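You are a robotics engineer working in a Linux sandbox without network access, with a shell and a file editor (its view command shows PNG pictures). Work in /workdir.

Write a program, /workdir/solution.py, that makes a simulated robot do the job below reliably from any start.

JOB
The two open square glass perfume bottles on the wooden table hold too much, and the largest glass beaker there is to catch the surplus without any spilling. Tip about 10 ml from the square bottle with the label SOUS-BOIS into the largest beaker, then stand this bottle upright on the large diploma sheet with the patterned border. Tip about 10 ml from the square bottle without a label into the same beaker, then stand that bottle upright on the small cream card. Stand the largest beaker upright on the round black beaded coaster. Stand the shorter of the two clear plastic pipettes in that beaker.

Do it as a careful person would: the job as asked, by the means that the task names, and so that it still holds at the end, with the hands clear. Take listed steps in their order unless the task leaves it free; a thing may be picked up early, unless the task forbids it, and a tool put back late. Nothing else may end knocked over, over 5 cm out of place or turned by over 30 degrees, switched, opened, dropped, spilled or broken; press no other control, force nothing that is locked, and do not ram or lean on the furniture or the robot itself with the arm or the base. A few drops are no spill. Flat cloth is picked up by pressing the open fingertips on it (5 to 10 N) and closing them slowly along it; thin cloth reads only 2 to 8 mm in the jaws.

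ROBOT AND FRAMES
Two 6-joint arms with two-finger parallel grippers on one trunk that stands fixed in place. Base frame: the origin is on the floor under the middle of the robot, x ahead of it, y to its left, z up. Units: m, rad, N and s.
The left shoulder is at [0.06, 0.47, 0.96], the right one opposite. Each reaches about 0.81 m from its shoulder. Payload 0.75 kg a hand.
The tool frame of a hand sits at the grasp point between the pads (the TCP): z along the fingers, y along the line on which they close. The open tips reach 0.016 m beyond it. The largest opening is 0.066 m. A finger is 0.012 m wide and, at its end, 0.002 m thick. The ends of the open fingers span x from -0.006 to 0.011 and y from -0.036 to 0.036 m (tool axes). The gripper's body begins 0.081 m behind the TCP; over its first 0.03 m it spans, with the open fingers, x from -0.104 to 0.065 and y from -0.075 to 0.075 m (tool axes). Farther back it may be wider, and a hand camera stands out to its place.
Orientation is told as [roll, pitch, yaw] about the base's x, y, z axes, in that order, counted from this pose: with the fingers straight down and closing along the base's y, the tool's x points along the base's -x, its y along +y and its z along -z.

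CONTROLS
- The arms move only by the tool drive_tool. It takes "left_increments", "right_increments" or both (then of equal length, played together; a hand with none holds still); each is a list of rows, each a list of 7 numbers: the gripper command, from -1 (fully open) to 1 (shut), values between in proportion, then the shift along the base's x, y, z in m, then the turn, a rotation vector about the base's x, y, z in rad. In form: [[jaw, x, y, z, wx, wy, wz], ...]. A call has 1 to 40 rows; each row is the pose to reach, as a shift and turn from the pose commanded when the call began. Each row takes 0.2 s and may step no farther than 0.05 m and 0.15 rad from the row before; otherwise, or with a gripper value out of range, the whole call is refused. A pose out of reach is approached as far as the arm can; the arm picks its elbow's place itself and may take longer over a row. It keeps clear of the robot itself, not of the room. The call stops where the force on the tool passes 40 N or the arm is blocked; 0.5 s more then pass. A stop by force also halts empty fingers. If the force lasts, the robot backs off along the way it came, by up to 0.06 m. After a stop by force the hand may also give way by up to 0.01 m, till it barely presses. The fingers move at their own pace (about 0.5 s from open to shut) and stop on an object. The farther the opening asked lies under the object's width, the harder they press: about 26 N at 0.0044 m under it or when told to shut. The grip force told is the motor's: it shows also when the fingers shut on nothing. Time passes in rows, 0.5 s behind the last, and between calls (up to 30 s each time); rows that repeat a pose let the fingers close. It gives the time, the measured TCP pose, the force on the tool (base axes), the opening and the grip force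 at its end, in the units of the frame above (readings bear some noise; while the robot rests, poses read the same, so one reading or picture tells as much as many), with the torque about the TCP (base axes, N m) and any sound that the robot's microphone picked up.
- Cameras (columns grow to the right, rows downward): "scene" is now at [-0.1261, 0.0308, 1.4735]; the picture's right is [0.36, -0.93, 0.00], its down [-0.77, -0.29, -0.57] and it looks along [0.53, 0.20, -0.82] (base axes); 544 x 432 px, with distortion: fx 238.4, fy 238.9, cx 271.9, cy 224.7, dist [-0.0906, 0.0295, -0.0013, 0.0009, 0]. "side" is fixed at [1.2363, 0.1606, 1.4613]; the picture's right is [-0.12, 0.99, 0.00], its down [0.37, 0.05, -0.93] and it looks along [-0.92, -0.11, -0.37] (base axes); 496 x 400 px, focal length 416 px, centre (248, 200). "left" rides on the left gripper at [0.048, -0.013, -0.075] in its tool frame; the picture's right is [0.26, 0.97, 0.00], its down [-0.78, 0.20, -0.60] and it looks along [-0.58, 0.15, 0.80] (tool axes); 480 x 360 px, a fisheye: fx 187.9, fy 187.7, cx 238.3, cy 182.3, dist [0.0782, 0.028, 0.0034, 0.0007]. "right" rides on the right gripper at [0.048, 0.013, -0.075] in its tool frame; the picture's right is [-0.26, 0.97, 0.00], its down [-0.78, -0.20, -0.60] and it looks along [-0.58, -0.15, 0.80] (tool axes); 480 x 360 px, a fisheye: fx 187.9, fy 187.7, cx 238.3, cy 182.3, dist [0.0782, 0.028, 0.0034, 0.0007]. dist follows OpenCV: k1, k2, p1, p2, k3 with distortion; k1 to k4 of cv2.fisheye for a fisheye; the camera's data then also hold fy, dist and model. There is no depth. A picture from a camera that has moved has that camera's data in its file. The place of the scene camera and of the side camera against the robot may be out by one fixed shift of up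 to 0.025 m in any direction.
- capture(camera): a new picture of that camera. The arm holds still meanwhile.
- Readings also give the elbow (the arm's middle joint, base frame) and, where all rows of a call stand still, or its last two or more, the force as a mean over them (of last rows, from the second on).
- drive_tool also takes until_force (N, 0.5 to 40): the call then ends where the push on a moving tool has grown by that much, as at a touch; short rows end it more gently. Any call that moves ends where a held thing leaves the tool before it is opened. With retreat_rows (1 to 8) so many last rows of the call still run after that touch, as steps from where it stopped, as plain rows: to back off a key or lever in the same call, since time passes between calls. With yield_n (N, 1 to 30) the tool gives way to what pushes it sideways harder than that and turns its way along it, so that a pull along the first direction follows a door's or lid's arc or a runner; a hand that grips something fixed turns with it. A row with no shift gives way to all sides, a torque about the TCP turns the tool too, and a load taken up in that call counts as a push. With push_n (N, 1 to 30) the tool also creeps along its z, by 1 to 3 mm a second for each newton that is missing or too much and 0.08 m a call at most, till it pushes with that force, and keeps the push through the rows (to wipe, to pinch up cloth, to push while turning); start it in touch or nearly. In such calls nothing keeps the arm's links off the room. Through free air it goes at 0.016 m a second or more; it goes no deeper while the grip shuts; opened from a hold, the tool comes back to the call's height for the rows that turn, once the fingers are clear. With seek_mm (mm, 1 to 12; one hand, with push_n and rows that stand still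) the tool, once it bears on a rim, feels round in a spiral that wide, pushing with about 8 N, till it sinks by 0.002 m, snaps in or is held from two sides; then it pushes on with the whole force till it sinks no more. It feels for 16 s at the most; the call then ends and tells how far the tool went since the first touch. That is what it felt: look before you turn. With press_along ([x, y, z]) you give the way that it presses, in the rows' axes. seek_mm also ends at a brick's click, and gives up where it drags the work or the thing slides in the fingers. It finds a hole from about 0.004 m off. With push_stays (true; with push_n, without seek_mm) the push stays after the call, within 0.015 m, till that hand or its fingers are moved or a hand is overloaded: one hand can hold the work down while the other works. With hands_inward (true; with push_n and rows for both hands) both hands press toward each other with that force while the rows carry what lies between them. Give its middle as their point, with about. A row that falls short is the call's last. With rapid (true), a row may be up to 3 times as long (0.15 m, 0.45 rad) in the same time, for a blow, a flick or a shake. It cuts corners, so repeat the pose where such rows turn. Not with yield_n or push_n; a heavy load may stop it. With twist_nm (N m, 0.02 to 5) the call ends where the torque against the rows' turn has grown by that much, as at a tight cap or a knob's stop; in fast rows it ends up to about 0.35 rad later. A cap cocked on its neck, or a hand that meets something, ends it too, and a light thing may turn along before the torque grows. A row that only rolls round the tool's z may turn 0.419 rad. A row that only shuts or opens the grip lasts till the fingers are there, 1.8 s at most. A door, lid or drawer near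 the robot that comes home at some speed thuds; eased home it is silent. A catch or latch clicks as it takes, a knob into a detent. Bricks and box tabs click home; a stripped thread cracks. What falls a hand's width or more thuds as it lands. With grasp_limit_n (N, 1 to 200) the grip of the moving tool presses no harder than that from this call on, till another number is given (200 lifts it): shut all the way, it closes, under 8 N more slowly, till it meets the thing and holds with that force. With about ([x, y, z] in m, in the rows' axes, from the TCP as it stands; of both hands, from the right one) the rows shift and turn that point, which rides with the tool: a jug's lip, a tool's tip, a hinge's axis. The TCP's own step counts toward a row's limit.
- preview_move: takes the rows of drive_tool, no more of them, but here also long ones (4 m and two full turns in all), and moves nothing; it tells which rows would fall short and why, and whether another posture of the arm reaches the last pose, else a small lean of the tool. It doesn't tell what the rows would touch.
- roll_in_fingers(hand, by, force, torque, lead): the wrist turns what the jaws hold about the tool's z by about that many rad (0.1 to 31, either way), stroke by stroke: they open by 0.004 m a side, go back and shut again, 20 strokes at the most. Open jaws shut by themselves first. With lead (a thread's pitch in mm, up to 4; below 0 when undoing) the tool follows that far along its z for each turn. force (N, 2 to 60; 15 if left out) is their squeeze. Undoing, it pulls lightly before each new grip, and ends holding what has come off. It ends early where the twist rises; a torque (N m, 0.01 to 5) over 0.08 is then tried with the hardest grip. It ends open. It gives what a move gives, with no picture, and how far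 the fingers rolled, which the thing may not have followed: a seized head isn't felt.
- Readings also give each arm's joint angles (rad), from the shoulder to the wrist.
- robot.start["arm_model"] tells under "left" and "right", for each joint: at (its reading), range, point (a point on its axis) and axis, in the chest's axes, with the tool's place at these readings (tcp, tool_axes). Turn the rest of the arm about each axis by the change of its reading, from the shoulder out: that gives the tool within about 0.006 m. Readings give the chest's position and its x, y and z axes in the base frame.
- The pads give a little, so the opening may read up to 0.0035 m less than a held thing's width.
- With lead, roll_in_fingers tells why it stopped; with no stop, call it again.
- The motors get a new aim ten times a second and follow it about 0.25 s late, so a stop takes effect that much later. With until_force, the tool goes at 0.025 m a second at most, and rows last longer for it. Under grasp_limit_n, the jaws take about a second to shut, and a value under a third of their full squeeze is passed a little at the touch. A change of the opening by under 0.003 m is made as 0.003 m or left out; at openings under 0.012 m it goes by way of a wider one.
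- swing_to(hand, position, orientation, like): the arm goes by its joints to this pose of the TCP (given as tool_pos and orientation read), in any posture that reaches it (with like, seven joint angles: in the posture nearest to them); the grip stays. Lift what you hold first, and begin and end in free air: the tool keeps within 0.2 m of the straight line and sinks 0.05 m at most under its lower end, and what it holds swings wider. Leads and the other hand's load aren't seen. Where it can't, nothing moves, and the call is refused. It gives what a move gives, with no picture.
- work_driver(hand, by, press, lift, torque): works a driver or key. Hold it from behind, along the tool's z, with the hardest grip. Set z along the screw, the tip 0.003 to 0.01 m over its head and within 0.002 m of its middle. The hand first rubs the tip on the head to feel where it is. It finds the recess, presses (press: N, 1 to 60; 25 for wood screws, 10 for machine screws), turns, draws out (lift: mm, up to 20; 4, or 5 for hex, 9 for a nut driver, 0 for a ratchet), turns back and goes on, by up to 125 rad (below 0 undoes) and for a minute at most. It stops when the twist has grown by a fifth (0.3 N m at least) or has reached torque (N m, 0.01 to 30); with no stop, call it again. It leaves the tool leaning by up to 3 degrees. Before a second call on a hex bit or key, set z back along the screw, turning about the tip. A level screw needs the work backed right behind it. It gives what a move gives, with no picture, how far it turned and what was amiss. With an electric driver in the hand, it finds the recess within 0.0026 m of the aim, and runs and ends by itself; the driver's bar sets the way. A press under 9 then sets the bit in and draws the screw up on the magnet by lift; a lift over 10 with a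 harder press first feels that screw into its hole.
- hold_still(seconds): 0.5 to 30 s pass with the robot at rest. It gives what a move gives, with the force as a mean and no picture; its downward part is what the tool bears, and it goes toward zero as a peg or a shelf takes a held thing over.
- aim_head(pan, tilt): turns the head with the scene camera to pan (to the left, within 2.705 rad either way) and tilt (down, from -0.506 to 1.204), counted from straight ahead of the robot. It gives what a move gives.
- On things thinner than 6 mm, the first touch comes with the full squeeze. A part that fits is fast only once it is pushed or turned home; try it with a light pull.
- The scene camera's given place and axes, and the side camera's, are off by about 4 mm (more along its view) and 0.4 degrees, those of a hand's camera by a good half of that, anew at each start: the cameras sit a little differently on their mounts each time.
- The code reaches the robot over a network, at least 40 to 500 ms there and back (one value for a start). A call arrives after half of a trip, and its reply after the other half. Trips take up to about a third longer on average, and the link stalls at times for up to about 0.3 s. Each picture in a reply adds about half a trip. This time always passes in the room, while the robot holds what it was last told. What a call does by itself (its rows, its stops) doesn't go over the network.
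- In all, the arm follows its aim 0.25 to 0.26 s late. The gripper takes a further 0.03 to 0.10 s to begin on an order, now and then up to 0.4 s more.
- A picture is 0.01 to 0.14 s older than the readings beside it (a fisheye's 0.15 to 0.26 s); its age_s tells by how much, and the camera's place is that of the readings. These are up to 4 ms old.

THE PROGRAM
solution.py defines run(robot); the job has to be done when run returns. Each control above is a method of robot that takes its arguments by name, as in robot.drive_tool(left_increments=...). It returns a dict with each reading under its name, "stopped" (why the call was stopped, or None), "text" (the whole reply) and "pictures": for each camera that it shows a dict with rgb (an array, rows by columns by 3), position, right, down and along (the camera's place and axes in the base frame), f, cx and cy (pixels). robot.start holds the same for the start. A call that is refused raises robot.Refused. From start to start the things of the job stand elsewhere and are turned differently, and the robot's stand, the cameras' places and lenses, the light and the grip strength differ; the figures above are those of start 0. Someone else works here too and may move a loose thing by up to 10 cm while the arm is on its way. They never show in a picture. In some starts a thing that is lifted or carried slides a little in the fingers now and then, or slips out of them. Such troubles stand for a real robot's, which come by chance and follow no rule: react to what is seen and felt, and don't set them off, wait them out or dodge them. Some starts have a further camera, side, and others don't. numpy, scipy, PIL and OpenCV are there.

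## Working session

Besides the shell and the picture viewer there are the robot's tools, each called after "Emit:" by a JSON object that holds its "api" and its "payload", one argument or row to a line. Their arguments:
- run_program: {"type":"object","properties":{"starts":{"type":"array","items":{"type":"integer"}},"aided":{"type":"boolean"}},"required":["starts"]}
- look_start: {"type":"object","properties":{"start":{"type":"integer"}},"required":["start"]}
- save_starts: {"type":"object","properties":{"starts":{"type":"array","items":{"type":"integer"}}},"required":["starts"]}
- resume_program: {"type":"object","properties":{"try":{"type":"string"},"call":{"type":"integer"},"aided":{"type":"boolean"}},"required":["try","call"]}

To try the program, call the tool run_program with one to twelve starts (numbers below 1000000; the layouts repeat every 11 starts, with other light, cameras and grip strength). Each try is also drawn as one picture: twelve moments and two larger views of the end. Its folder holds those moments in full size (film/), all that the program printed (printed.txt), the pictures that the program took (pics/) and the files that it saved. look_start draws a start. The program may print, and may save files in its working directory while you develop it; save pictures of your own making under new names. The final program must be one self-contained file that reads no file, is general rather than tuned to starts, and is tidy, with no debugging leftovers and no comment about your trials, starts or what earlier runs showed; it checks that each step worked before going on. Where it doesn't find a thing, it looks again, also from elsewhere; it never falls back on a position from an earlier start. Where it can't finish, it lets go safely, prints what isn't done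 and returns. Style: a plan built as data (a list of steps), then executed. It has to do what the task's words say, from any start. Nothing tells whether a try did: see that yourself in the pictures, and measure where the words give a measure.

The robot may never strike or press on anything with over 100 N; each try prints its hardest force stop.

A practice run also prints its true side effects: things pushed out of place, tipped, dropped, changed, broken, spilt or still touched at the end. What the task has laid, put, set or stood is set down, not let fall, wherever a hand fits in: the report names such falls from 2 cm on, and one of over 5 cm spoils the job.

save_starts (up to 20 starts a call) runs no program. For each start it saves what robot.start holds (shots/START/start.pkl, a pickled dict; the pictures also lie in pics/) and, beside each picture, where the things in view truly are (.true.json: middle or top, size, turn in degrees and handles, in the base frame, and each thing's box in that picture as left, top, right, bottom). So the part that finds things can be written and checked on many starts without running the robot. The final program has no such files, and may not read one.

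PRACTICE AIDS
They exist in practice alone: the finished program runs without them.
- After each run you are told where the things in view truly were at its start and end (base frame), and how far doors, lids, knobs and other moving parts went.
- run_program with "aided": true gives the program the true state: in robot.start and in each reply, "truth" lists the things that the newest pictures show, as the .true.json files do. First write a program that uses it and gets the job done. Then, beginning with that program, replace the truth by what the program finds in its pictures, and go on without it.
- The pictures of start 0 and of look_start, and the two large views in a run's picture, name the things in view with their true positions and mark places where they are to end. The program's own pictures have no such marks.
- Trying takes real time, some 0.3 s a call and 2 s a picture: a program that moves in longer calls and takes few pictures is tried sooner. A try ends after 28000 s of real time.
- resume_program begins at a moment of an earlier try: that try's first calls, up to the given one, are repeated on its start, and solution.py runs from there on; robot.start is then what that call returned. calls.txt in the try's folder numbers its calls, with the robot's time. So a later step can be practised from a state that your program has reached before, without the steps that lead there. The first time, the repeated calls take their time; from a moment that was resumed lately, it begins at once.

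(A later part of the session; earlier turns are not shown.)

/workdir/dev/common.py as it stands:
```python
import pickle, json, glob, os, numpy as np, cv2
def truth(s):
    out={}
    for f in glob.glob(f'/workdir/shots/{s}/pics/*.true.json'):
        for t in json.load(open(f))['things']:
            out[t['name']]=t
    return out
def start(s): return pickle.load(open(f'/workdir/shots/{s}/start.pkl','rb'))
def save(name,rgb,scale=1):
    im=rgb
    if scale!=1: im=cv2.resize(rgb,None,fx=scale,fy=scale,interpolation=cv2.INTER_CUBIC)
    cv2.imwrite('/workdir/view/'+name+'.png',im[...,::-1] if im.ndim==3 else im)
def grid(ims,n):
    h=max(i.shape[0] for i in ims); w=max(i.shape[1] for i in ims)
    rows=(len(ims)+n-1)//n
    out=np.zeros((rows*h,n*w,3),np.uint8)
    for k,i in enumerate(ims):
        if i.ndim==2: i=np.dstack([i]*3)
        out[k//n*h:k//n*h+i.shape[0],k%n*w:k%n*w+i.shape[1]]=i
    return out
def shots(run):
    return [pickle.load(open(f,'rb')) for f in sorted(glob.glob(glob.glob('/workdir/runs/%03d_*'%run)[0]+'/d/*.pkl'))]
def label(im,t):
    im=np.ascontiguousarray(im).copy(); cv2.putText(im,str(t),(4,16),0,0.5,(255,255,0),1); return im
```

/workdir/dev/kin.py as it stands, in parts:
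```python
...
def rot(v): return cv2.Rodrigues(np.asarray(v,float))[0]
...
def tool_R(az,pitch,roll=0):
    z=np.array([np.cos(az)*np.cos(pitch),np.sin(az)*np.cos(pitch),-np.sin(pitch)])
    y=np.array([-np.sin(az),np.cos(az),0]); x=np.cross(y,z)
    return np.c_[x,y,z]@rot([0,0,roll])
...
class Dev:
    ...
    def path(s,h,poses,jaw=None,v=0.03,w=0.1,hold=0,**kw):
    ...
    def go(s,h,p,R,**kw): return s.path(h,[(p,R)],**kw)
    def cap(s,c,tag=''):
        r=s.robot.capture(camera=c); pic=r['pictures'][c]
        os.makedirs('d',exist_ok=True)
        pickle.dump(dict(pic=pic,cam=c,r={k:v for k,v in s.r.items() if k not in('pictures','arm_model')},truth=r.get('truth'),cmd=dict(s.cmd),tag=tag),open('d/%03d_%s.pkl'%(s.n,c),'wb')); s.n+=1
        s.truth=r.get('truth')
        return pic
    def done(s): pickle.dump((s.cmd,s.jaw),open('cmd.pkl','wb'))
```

View /workdir/view/a.png

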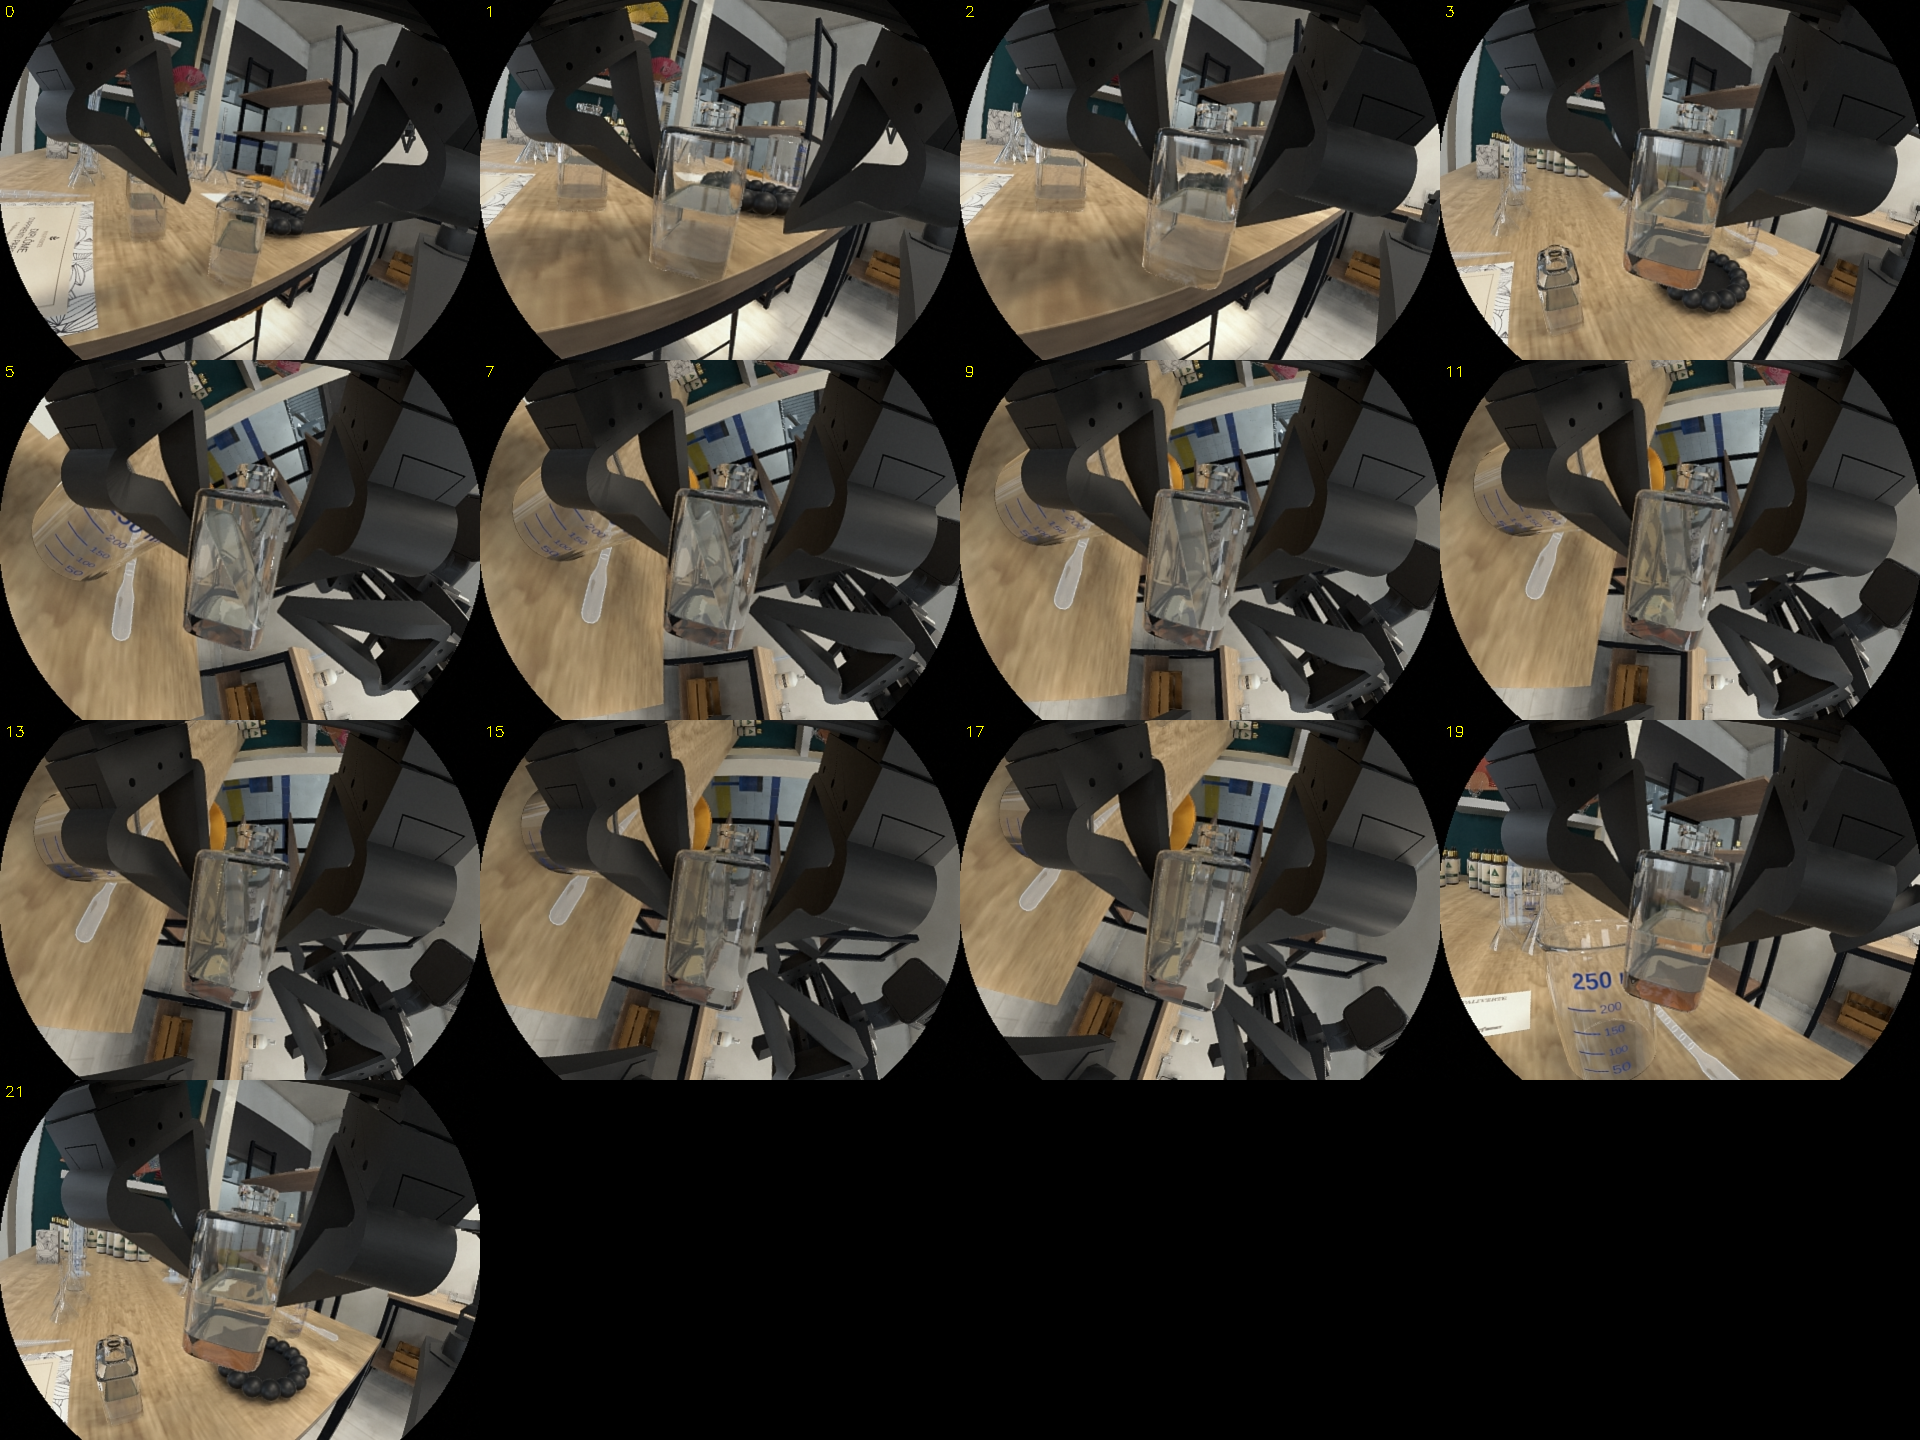

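View /workdir/view/b.png

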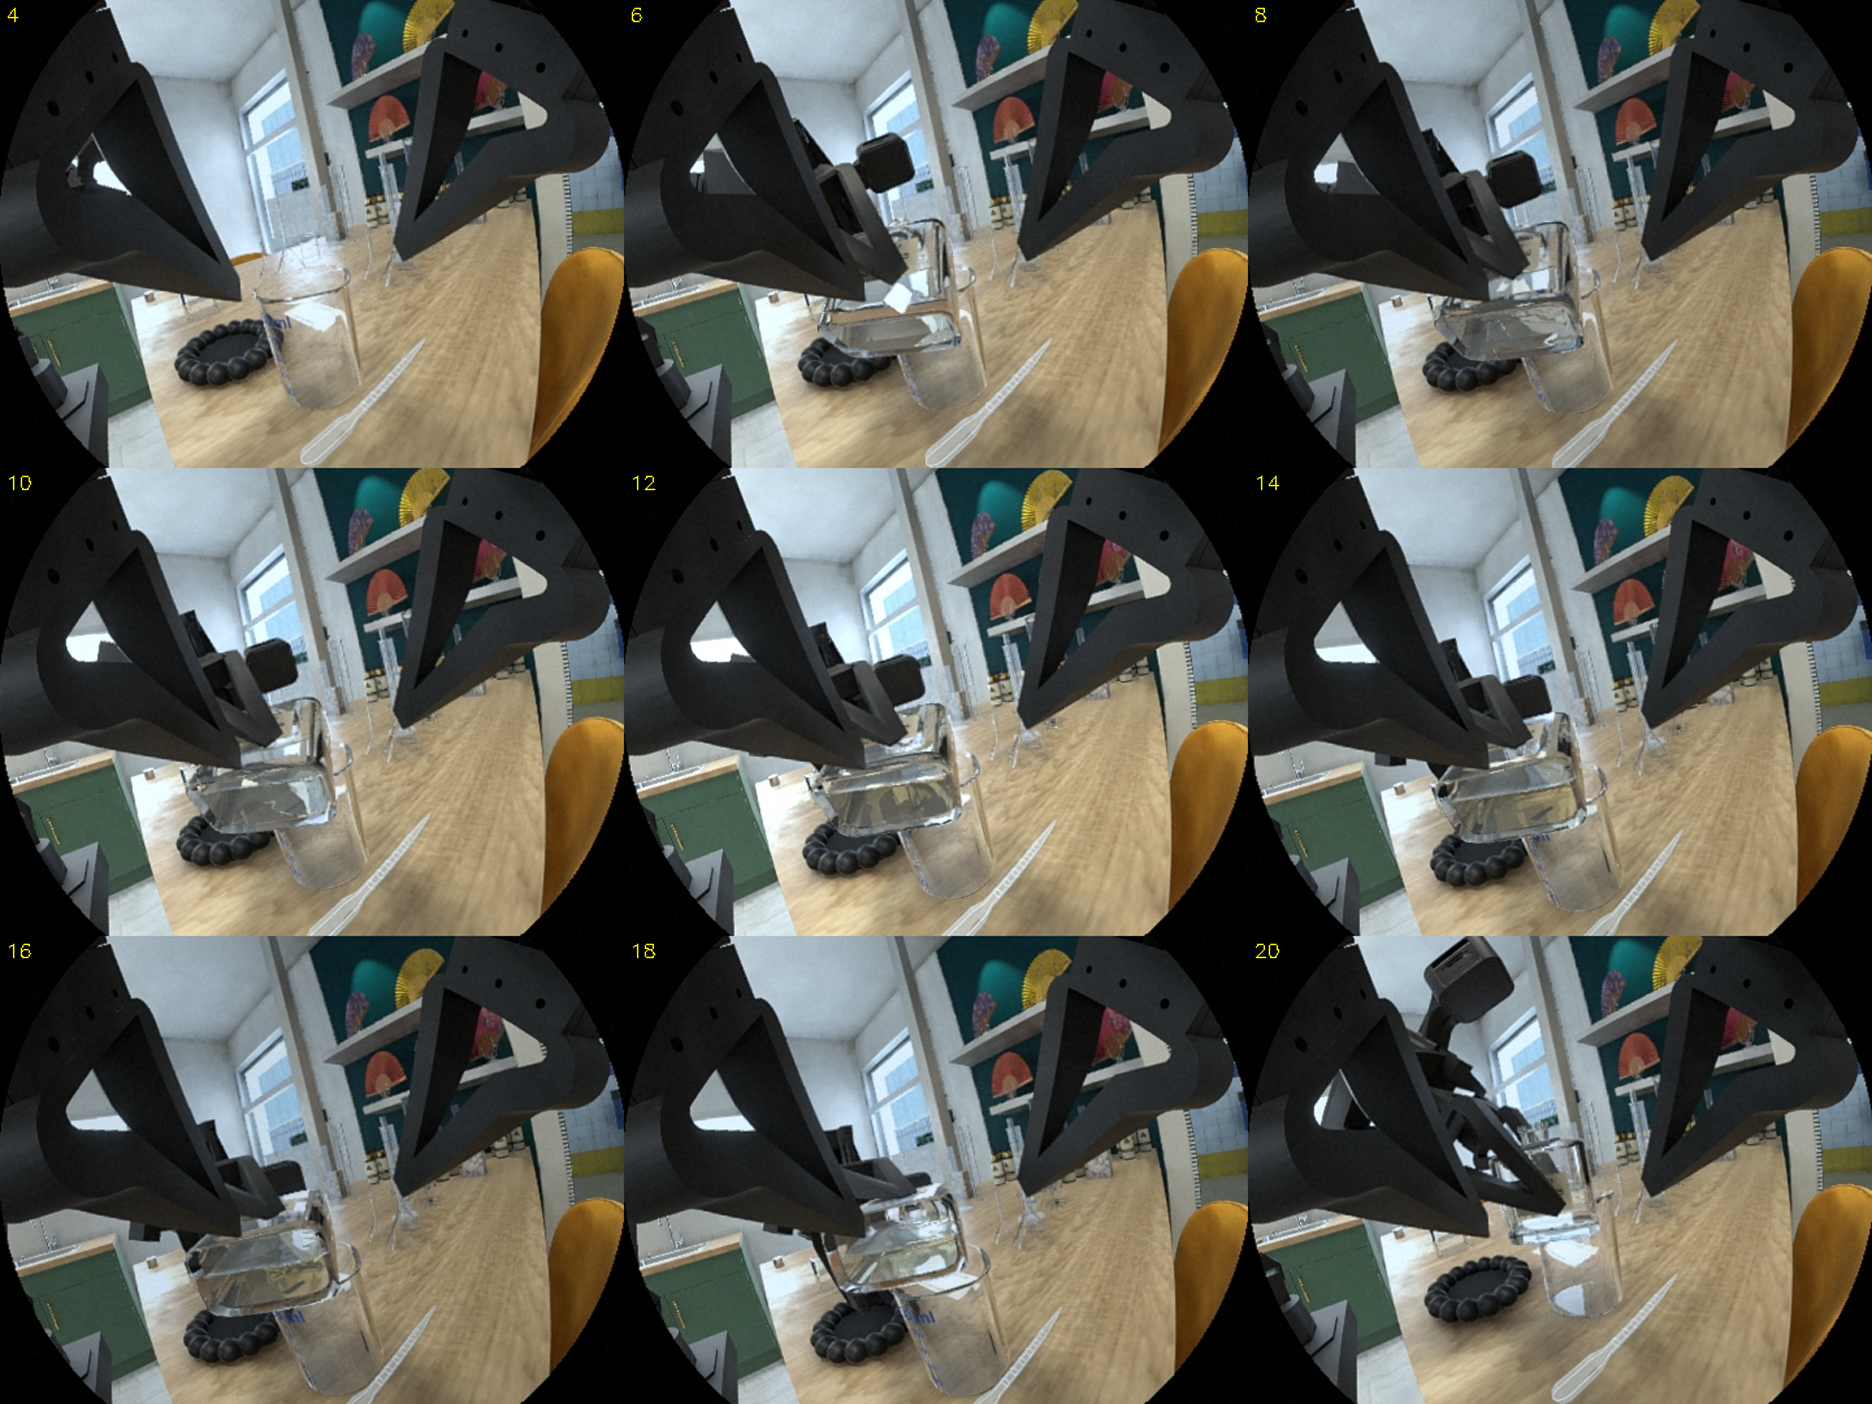

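```bash
cd /workdir/dev; python3 -c "
from common import *
S=shots(3)
ims=[S[i]['pic']['rgb'][::-1,::-1][90:300,170:310] for i in (2,3,19,21,15,17)]
save('a',grid(ims,3),4.5)
save('b',grid([S[i]['pic']['rgb'][::-1,::-1][130:330,140:320] for i in (4,18,20)],3),3.5)
for s in S: print([(t['centre'],t['tilt'],t['yaw']) for t in s['truth'] if 'Sous' in t['name']], s['r']['left_tool_pos'])
"
```

```text
[([0.328, 0.284, 0.975], 0, -48.0)] [0.2964, 0.3189, 1.0204]
[([0.328, 0.284, 0.975], 0, -48.0)] [0.3254, 0.2854, 0.9781]
[([0.321, 0.279, 0.975], 0, -53.0)] [0.326, 0.2843, 0.9782]
[([0.327, 0.283, 1.092], 2, -51.0)] [0.3273, 0.2834, 1.0944]
[([0.328, 0.284, 1.094], 2, -51.0)] [0.3273, 0.2838, 1.0976]
[([0.385, 0.017, 1.056], 56, -49.0)] [0.3968, 0.0231, 1.065]
[([0.385, 0.017, 1.056], 56, -49.0)] [0.3968, 0.0231, 1.065]
[([0.384, 0.017, 1.057], 63, -50.0)] [0.3971, 0.0236, 1.0673]
[([0.384, 0.017, 1.057], 63, -50.0)] [0.3971, 0.0236, 1.0673]
[([0.385, 0.018, 1.059], 68, -49.0)] [0.3988, 0.0251, 1.07]
[([0.385, 0.018, 1.059], 68, -49.0)] [0.3988, 0.0251, 1.07]
[([0.386, 0.019, 1.063], 73, -48.0)] [0.4008, 0.027, 1.0745]
[([0.386, 0.019, 1.063], 73, -48.0)] [0.4008, 0.027, 1.0745]
[([0.385, 0.019, 1.069], 79, -48.0)] [0.4012, 0.0278, 1.0804]
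[([0.385, 0.019, 1.069], 79, -48.0)] [0.4012, 0.0278, 1.0804]
[([0.385, 0.018, 1.072], 84, -47.0)] [0.4022, 0.0277, 1.0836]
[([0.385, 0.018, 1.072], 84, -47.0)] [0.4022, 0.0277, 1.0836]
[([0.39, 0.021, 1.079], 91, -46.0)] [0.4078, 0.0316, 1.0899]
[([0.39, 0.021, 1.079], 91, -46.0)] [0.4078, 0.0316, 1.0899]
[([0.415, 0.033, 1.065], 2, -50.0)] [0.4175, 0.0384, 1.0632]
[([0.415, 0.033, 1.065], 2, -50.0)] [0.4175, 0.0384, 1.0632]
[([0.329, 0.282, 1.098], 2, -50.0)] [0.3294, 0.2812, 1.1021]
```

View /workdir/view/a.png

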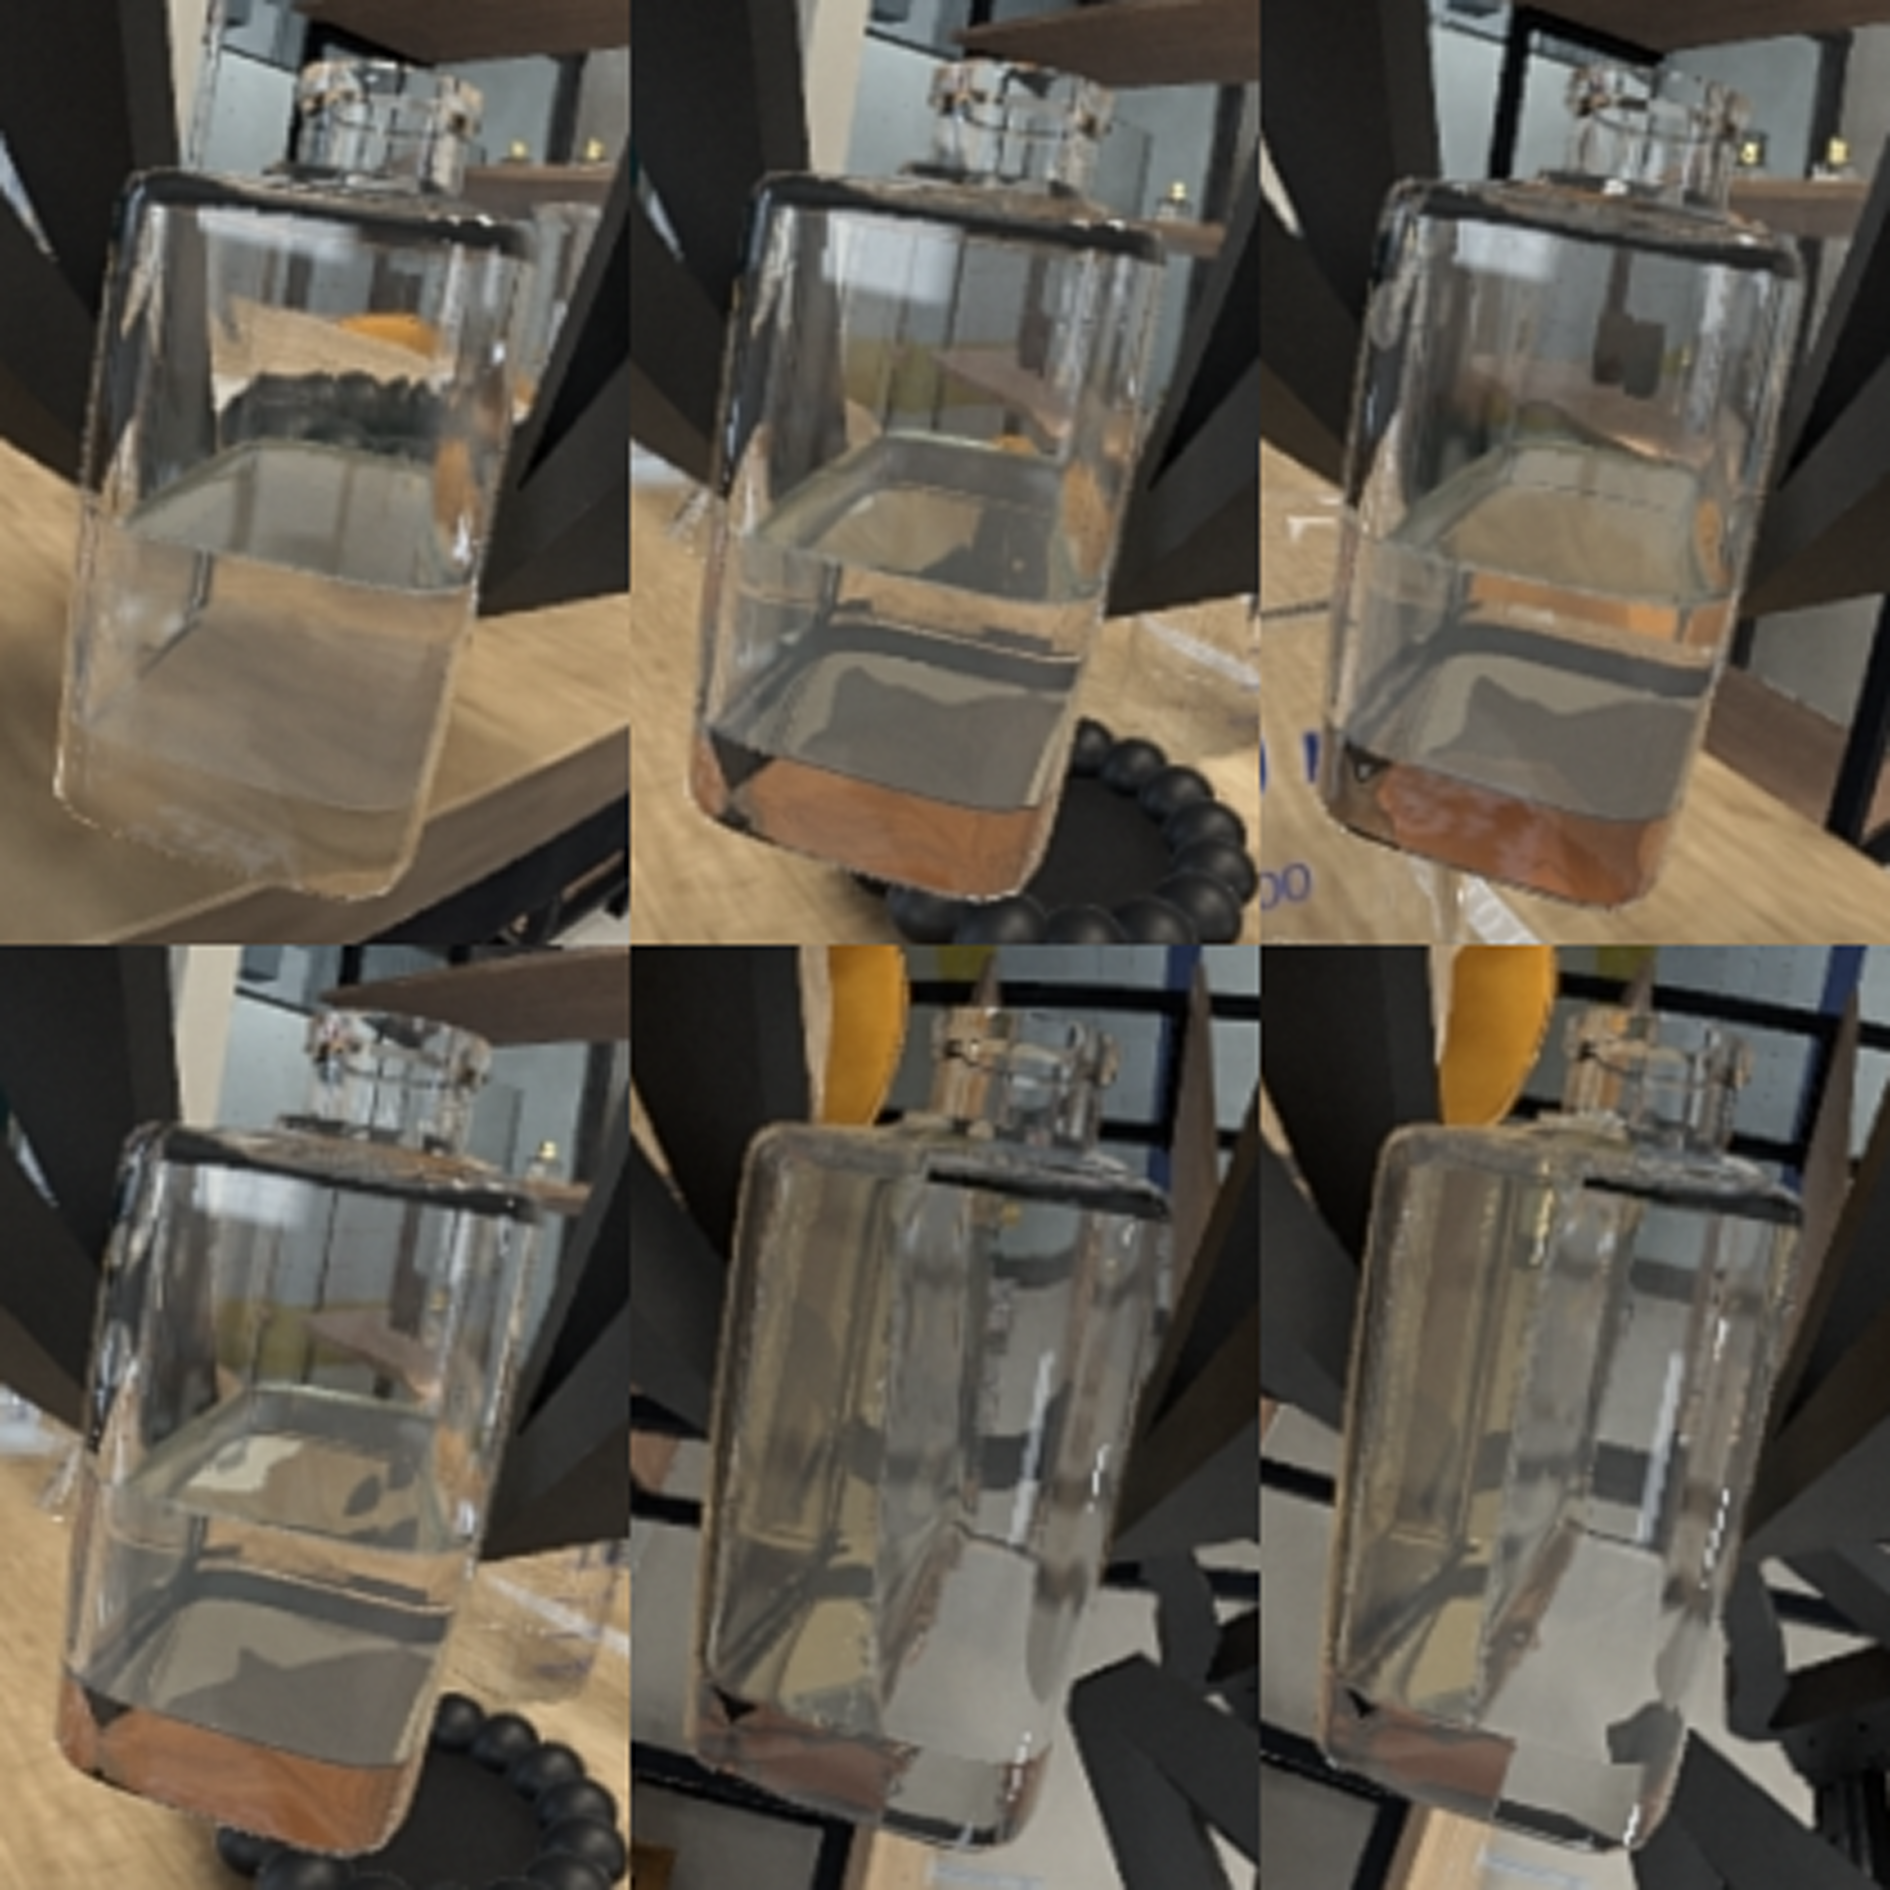

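View /workdir/view/b.png

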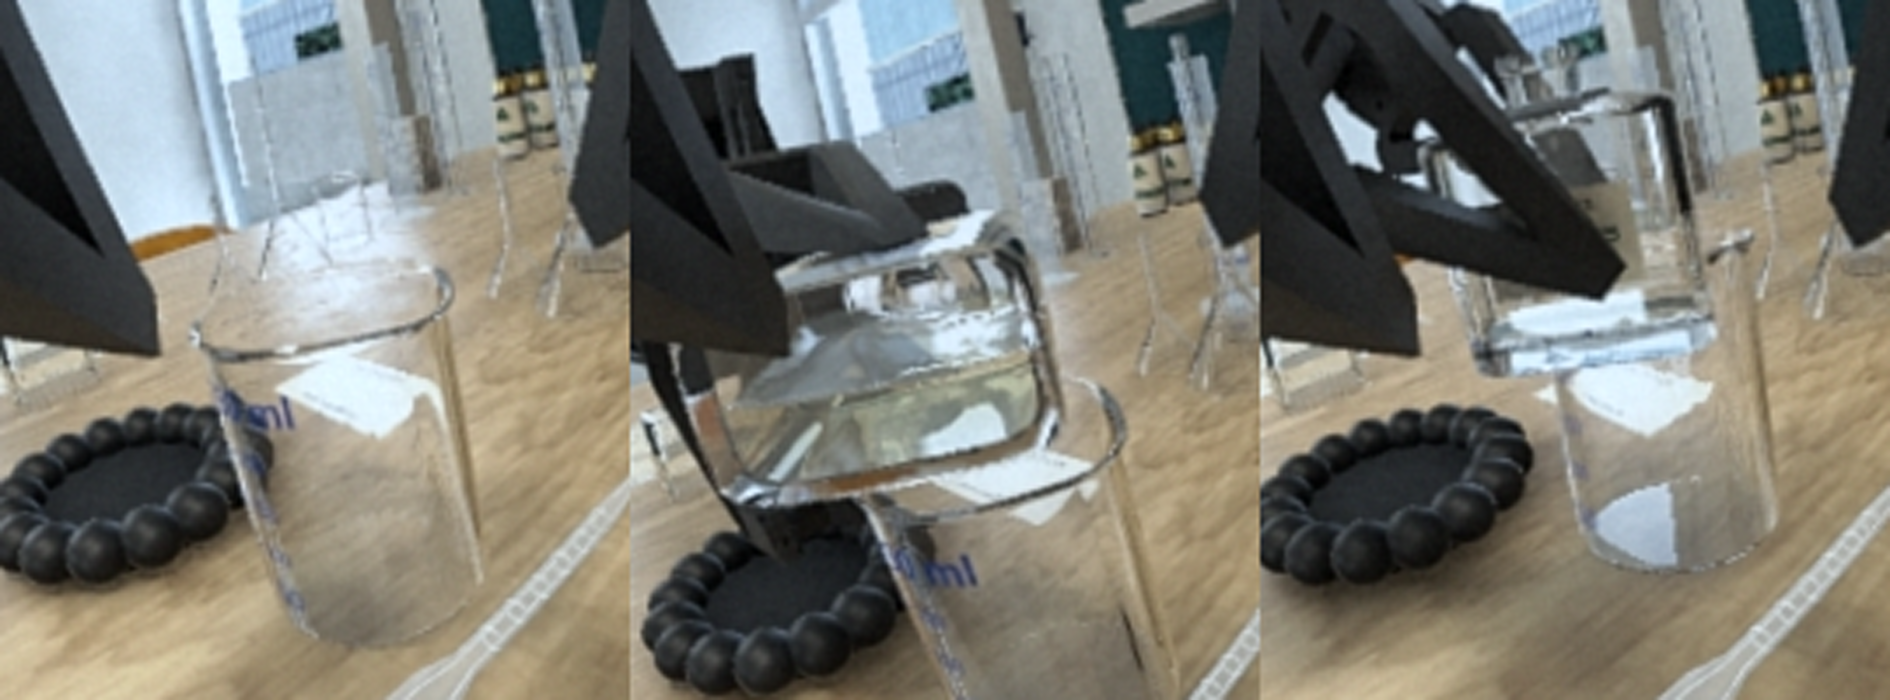

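```bash
cd /workdir/dev; cat > ../solution.py <<'EOF'
import sys; sys.path.insert(0,'/workdir/dev')
from kin import *
def run(robot):
    d=Dev(robot); T={t['name']:t for t in robot.start['truth']}
    b=np.array(T['Sous-Bois perfume bottle']['centre']); k=np.array(T['large glass beaker']['centre'])
    az=np.radians(-48); a=np.array([np.cos(az),np.sin(az),0]); s=np.cross(UP,a)
    R=tool_R(az,0.72); g=b+[0,0,0.002]
    d.path('left',[(g-0.06*a+0.12*UP,R),(g-0.06*R[:,2],R)])
    d.go('left',g,R,v=0.015)
    d.go('left',g,R,jaw=1,hold=3)
    d.go('left',g+0.13*UP,R); d.cap('left')
    d.path('right',[([0.40,-0.2,1.16],tool_R(1.0,1.0)),([0.47,-0.04,1.09],tool_R(1.6,0.6))]); d.cap('right')
    sg=-1
    def pose(th,dx=0):
        Q=rot(a*th*sg); lip=np.array([k[0],k[1],1.11])+0.004*s*sg+dx*a
        l0=np.array([0,0,0.034])-0.006*s*sg
        return lip-Q@l0, Q@R
    d.path('left',[(pose(0)[0]+0.05*UP,R),(pose(0.6)[0]+0.03*UP,pose(0.6)[1]),pose(1.4)])
    for th in (90,93,96,99,102):
        d.go('left',*pose(np.radians(th)),w=0.03); d.cap('right'); d.cap('left'); 
        print(th,[t for t in d.truth if 'Sous' in t['name'] or 'large' in t['name']])
    d.path('left',[pose(1.0),(pose(0.6)[0]+0.03*UP,pose(0.6)[1]),(pose(0)[0]+0.05*UP,R)]); d.cap('left'); d.cap('right')
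    d.go('left',g+0.13*UP,R); d.cap('left')
    d.path('left',[(pose(0,-0.12)[0]+0.05*UP,R),pose(1.4,-0.12),pose(2.4,-0.12)],hold=20); d.cap('right'); d.cap('left')
    d.path('left',[pose(1.4,-0.12),(pose(0,-0.12)[0]+0.05*UP,R),(g+0.13*UP,R)]); d.cap('left')
    d.done()
EOF
```

```text
(no output)
```

Emit:
{"api": "run_program", "payload": {
  "starts": [0],
  "aided": true
}}

```text
start 0: the program ran to its end; ended at 59 s after 34 calls; force stops 0; side effects: spilled 15 ml or g; flacon show is still touched; something was spilt; picture: runs/004_start0/film.png
truly, at the start (base frame, m): Sous-Bois perfume bottle middle [0.328, 0.284, 0.975], turned -48.0 degrees; large glass beaker middle [0.427, 0.05, 0.988], turned -90.0 degrees; diploma card middle [0.407, 0.462, 0.94], turned -178.0 degrees; unlabelled perfume bottle middle [0.416, 0.338, 0.975], turned 0.0 degrees; scent test card middle [0.52, 0.16, 0.94], turned -90.0 degrees; beaded black coaster middle [0.394, 0.17, 0.951], turned -176.0 degrees; short plastic pipette middle [0.442, 0.001, 0.945], turned -90.0 degrees; perfume bottle cap middle [0.35, 0.6, 0.952], turned -90.0 degrees; long plastic pipette middle [0.525, 0.546, 0.947], turned -177.0 degrees; small glass funnel middle [0.606, 0.417, 0.985], turned -90.0 degrees; long glass funnel middle [0.675, 0.413, 1.045], turned -90.0 degrees
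truly, at the end (base frame, m): Sous-Bois perfume bottle middle [0.331, 0.282, 1.099], turned -50.0 degrees; large glass beaker middle [0.427, 0.05, 0.988], turned -90.0 degrees; diploma card middle [0.407, 0.462, 0.94], turned -178.0 degrees; unlabelled perfume bottle middle [0.416, 0.338, 0.975], turned 0.0 degrees; scent test card middle [0.52, 0.16, 0.94], turned -90.0 degrees; beaded black coaster middle [0.394, 0.17, 0.951], turned -176.0 degrees; short plastic pipette middle [0.442, 0.001, 0.945], turned -90.0 degrees; long glass funnel middle [0.665, 0.099, 1.043], turned -90.0 degrees; small glass funnel middle [0.675, 0.161, 0.985], turned -90.0 degrees; glass beaker middle [0.735, 0.127, 0.977], turned -80.0 degrees; small glass funnel middle [0.606, 0.417, 0.985], turned -90.0 degrees; perfume bottle cap middle [0.35, 0.6, 0.952], turned -90.0 degrees; plastic measuring cylinder middle [0.785, 0.16, 1.04], turned 90.0 degrees; long glass funnel middle [0.675, 0.413, 1.045], turned -90.0 degrees; long plastic pipette middle [0.525, 0.546, 0.947], turned -177.0 degrees; small measuring cylinder middle [0.835, 0.117, 1.004], turned 30.0 degrees
[0.3988 0.0236 1.1131] e [-0.2 -1.2 -4.7] [1.1  0.17 0.85] q [ 0.637  0.279  1.709  1.897  0.979 -0.483] F [1.5, -2.7, 3.7] gap 0.0338 25.4 []
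93 [{'name': 'Sous-Bois perfume bottle', 'centre': [0.383, 0.014, 1.1], 'size': [0.058, 0.034, 0.071], 'yaw': -49.0, 'tilt': 92, 'foot_top_z': [1.081, 1.119]}, {'name': 'large glass beaker', 'centre': [0.427, 0.05, 0.988], 'size': [0.072, 0.072, 0.095], 'yaw': -90.0, 'tilt': 0, 'foot_top_z': [0.94, 1.035]}]
left t25.9 p [0.3993 0.0235 1.1168] e [-0.1 -1.6 -2.7] [ 1.26 -0.07  0.74] q [ 0.637  0.286  1.71   1.932  0.997 -0.473] F [1.1, -1.0, 4.3] gap 0.0338 25.6 []
96 [{'name': 'Sous-Bois perfume bottle', 'centre': [0.383, 0.014, 1.103], 'size': [0.058, 0.034, 0.071], 'yaw': -49.0, 'tilt': 95, 'foot_top_z': [1.083, 1.124]}, {'name': 'large glass beaker', 'centre': [0.427, 0.05, 0.988], 'size': [0.072, 0.072, 0.095], 'yaw': -90.0, 'tilt': 0, 'foot_top_z': [0.94, 1.035]}]
left t28.1 p [0.3991 0.0246 1.1182] e [-0.7 -0.9 -3. ] [ 1.02 -0.04  0.69] q [ 0.637  0.293  1.723  1.983  1.025 -0.475] F [0.3, -1.2, 3.6] gap 0.0335 25.8 []
99 [{'name': 'Sous-Bois perfume bottle', 'centre': [0.383, 0.014, 1.105], 'size': [0.058, 0.034, 0.071], 'yaw': -49.0, 'tilt': 98, 'foot_top_z': [1.083, 1.128]}, {'name': 'large glass beaker', 'centre': [0.427, 0.05, 0.988], 'size': [0.072, 0.072, 0.095], 'yaw': -90.0, 'tilt': 0, 'foot_top_z': [0.94, 1.035]}]
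left t29.9 p [0.4008 0.0248 1.1194] e [ 0.6 -1.1 -3.5] [ 1.25 -0.16  0.77] q [ 0.637  0.3    1.728  2.025  1.04  -0.469] F [1.2, -2.2, 5.3] gap 0.0335 26.1 []
102 [{'name': 'Sous-Bois perfume bottle', 'centre': [0.385, 0.014, 1.107], 'size': [0.058, 0.034, 0.071], 'yaw': -49.0, 'tilt': 101, 'foot_top_z': [1.083, 1.131]}, {'name': 'large glass beaker', 'centre': [0.427, 0.05, 0.988], 'size': [0.072, 0.072, 0.095], 'yaw': -90.0, 'tilt': 0, 'foot_top_z': [0.94, 1.035]}]
left t35.3 p [0.4221 0.0405 1.0982] e [  2.5  -2.8 -27.8] [ 2.09  1.77 -0.04] q [ 0.881  0.201  1.388 -0.047  0.752  0.063] F [-0.2, 0.5, -9.9] gap 0.0335 25.6 []
left t38.5 p [0.3295 0.2811 1.1026] e [ 1.5 -2.9 -4.4] [ 0.46  0.41 -0.19] q [ 0.429 -0.572  2.171  0.429  0.794 -0.595] F [8.5, -5.3, 2.7] gap 0.0335 25.5 []
left t50.6 p [0.3298 0.1232 1.1379] e [-0.2 -0.9 -1.2] [0.94 0.5  0.72] q [ 0.644  0.063  2.292  2.517  1.431 -0.391] F [1.4, 0.8, 4.3] gap 0.0335 25.3 []
left t58.3 p [0.3304 0.2818 1.1025] e [ 2.4 -2.2 -4.5] [ 0.42  0.38 -0.13] q [ 0.426 -0.572  2.173  0.435  0.792 -0.6  ] F [9.6, -5.5, 3.0] gap 0.0335 26.0 []
```

```bash
cd /workdir/dev; python3 -c "
from common import *
S=shots(4)
ims=[label(s['pic']['rgb'][::-1,::-1],i) for i,s in enumerate(S)]
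save('a',grid([label(s['pic']['rgb'][::-1,::-1][90:300,170:310],i) for i,s in enumerate(S) if s['cam']=='left'],6),2.4)
save('b',grid([m for m,s in zip(ims,S) if s['cam']=='right'],3),1.3)
"
```

```text
(no output)
```

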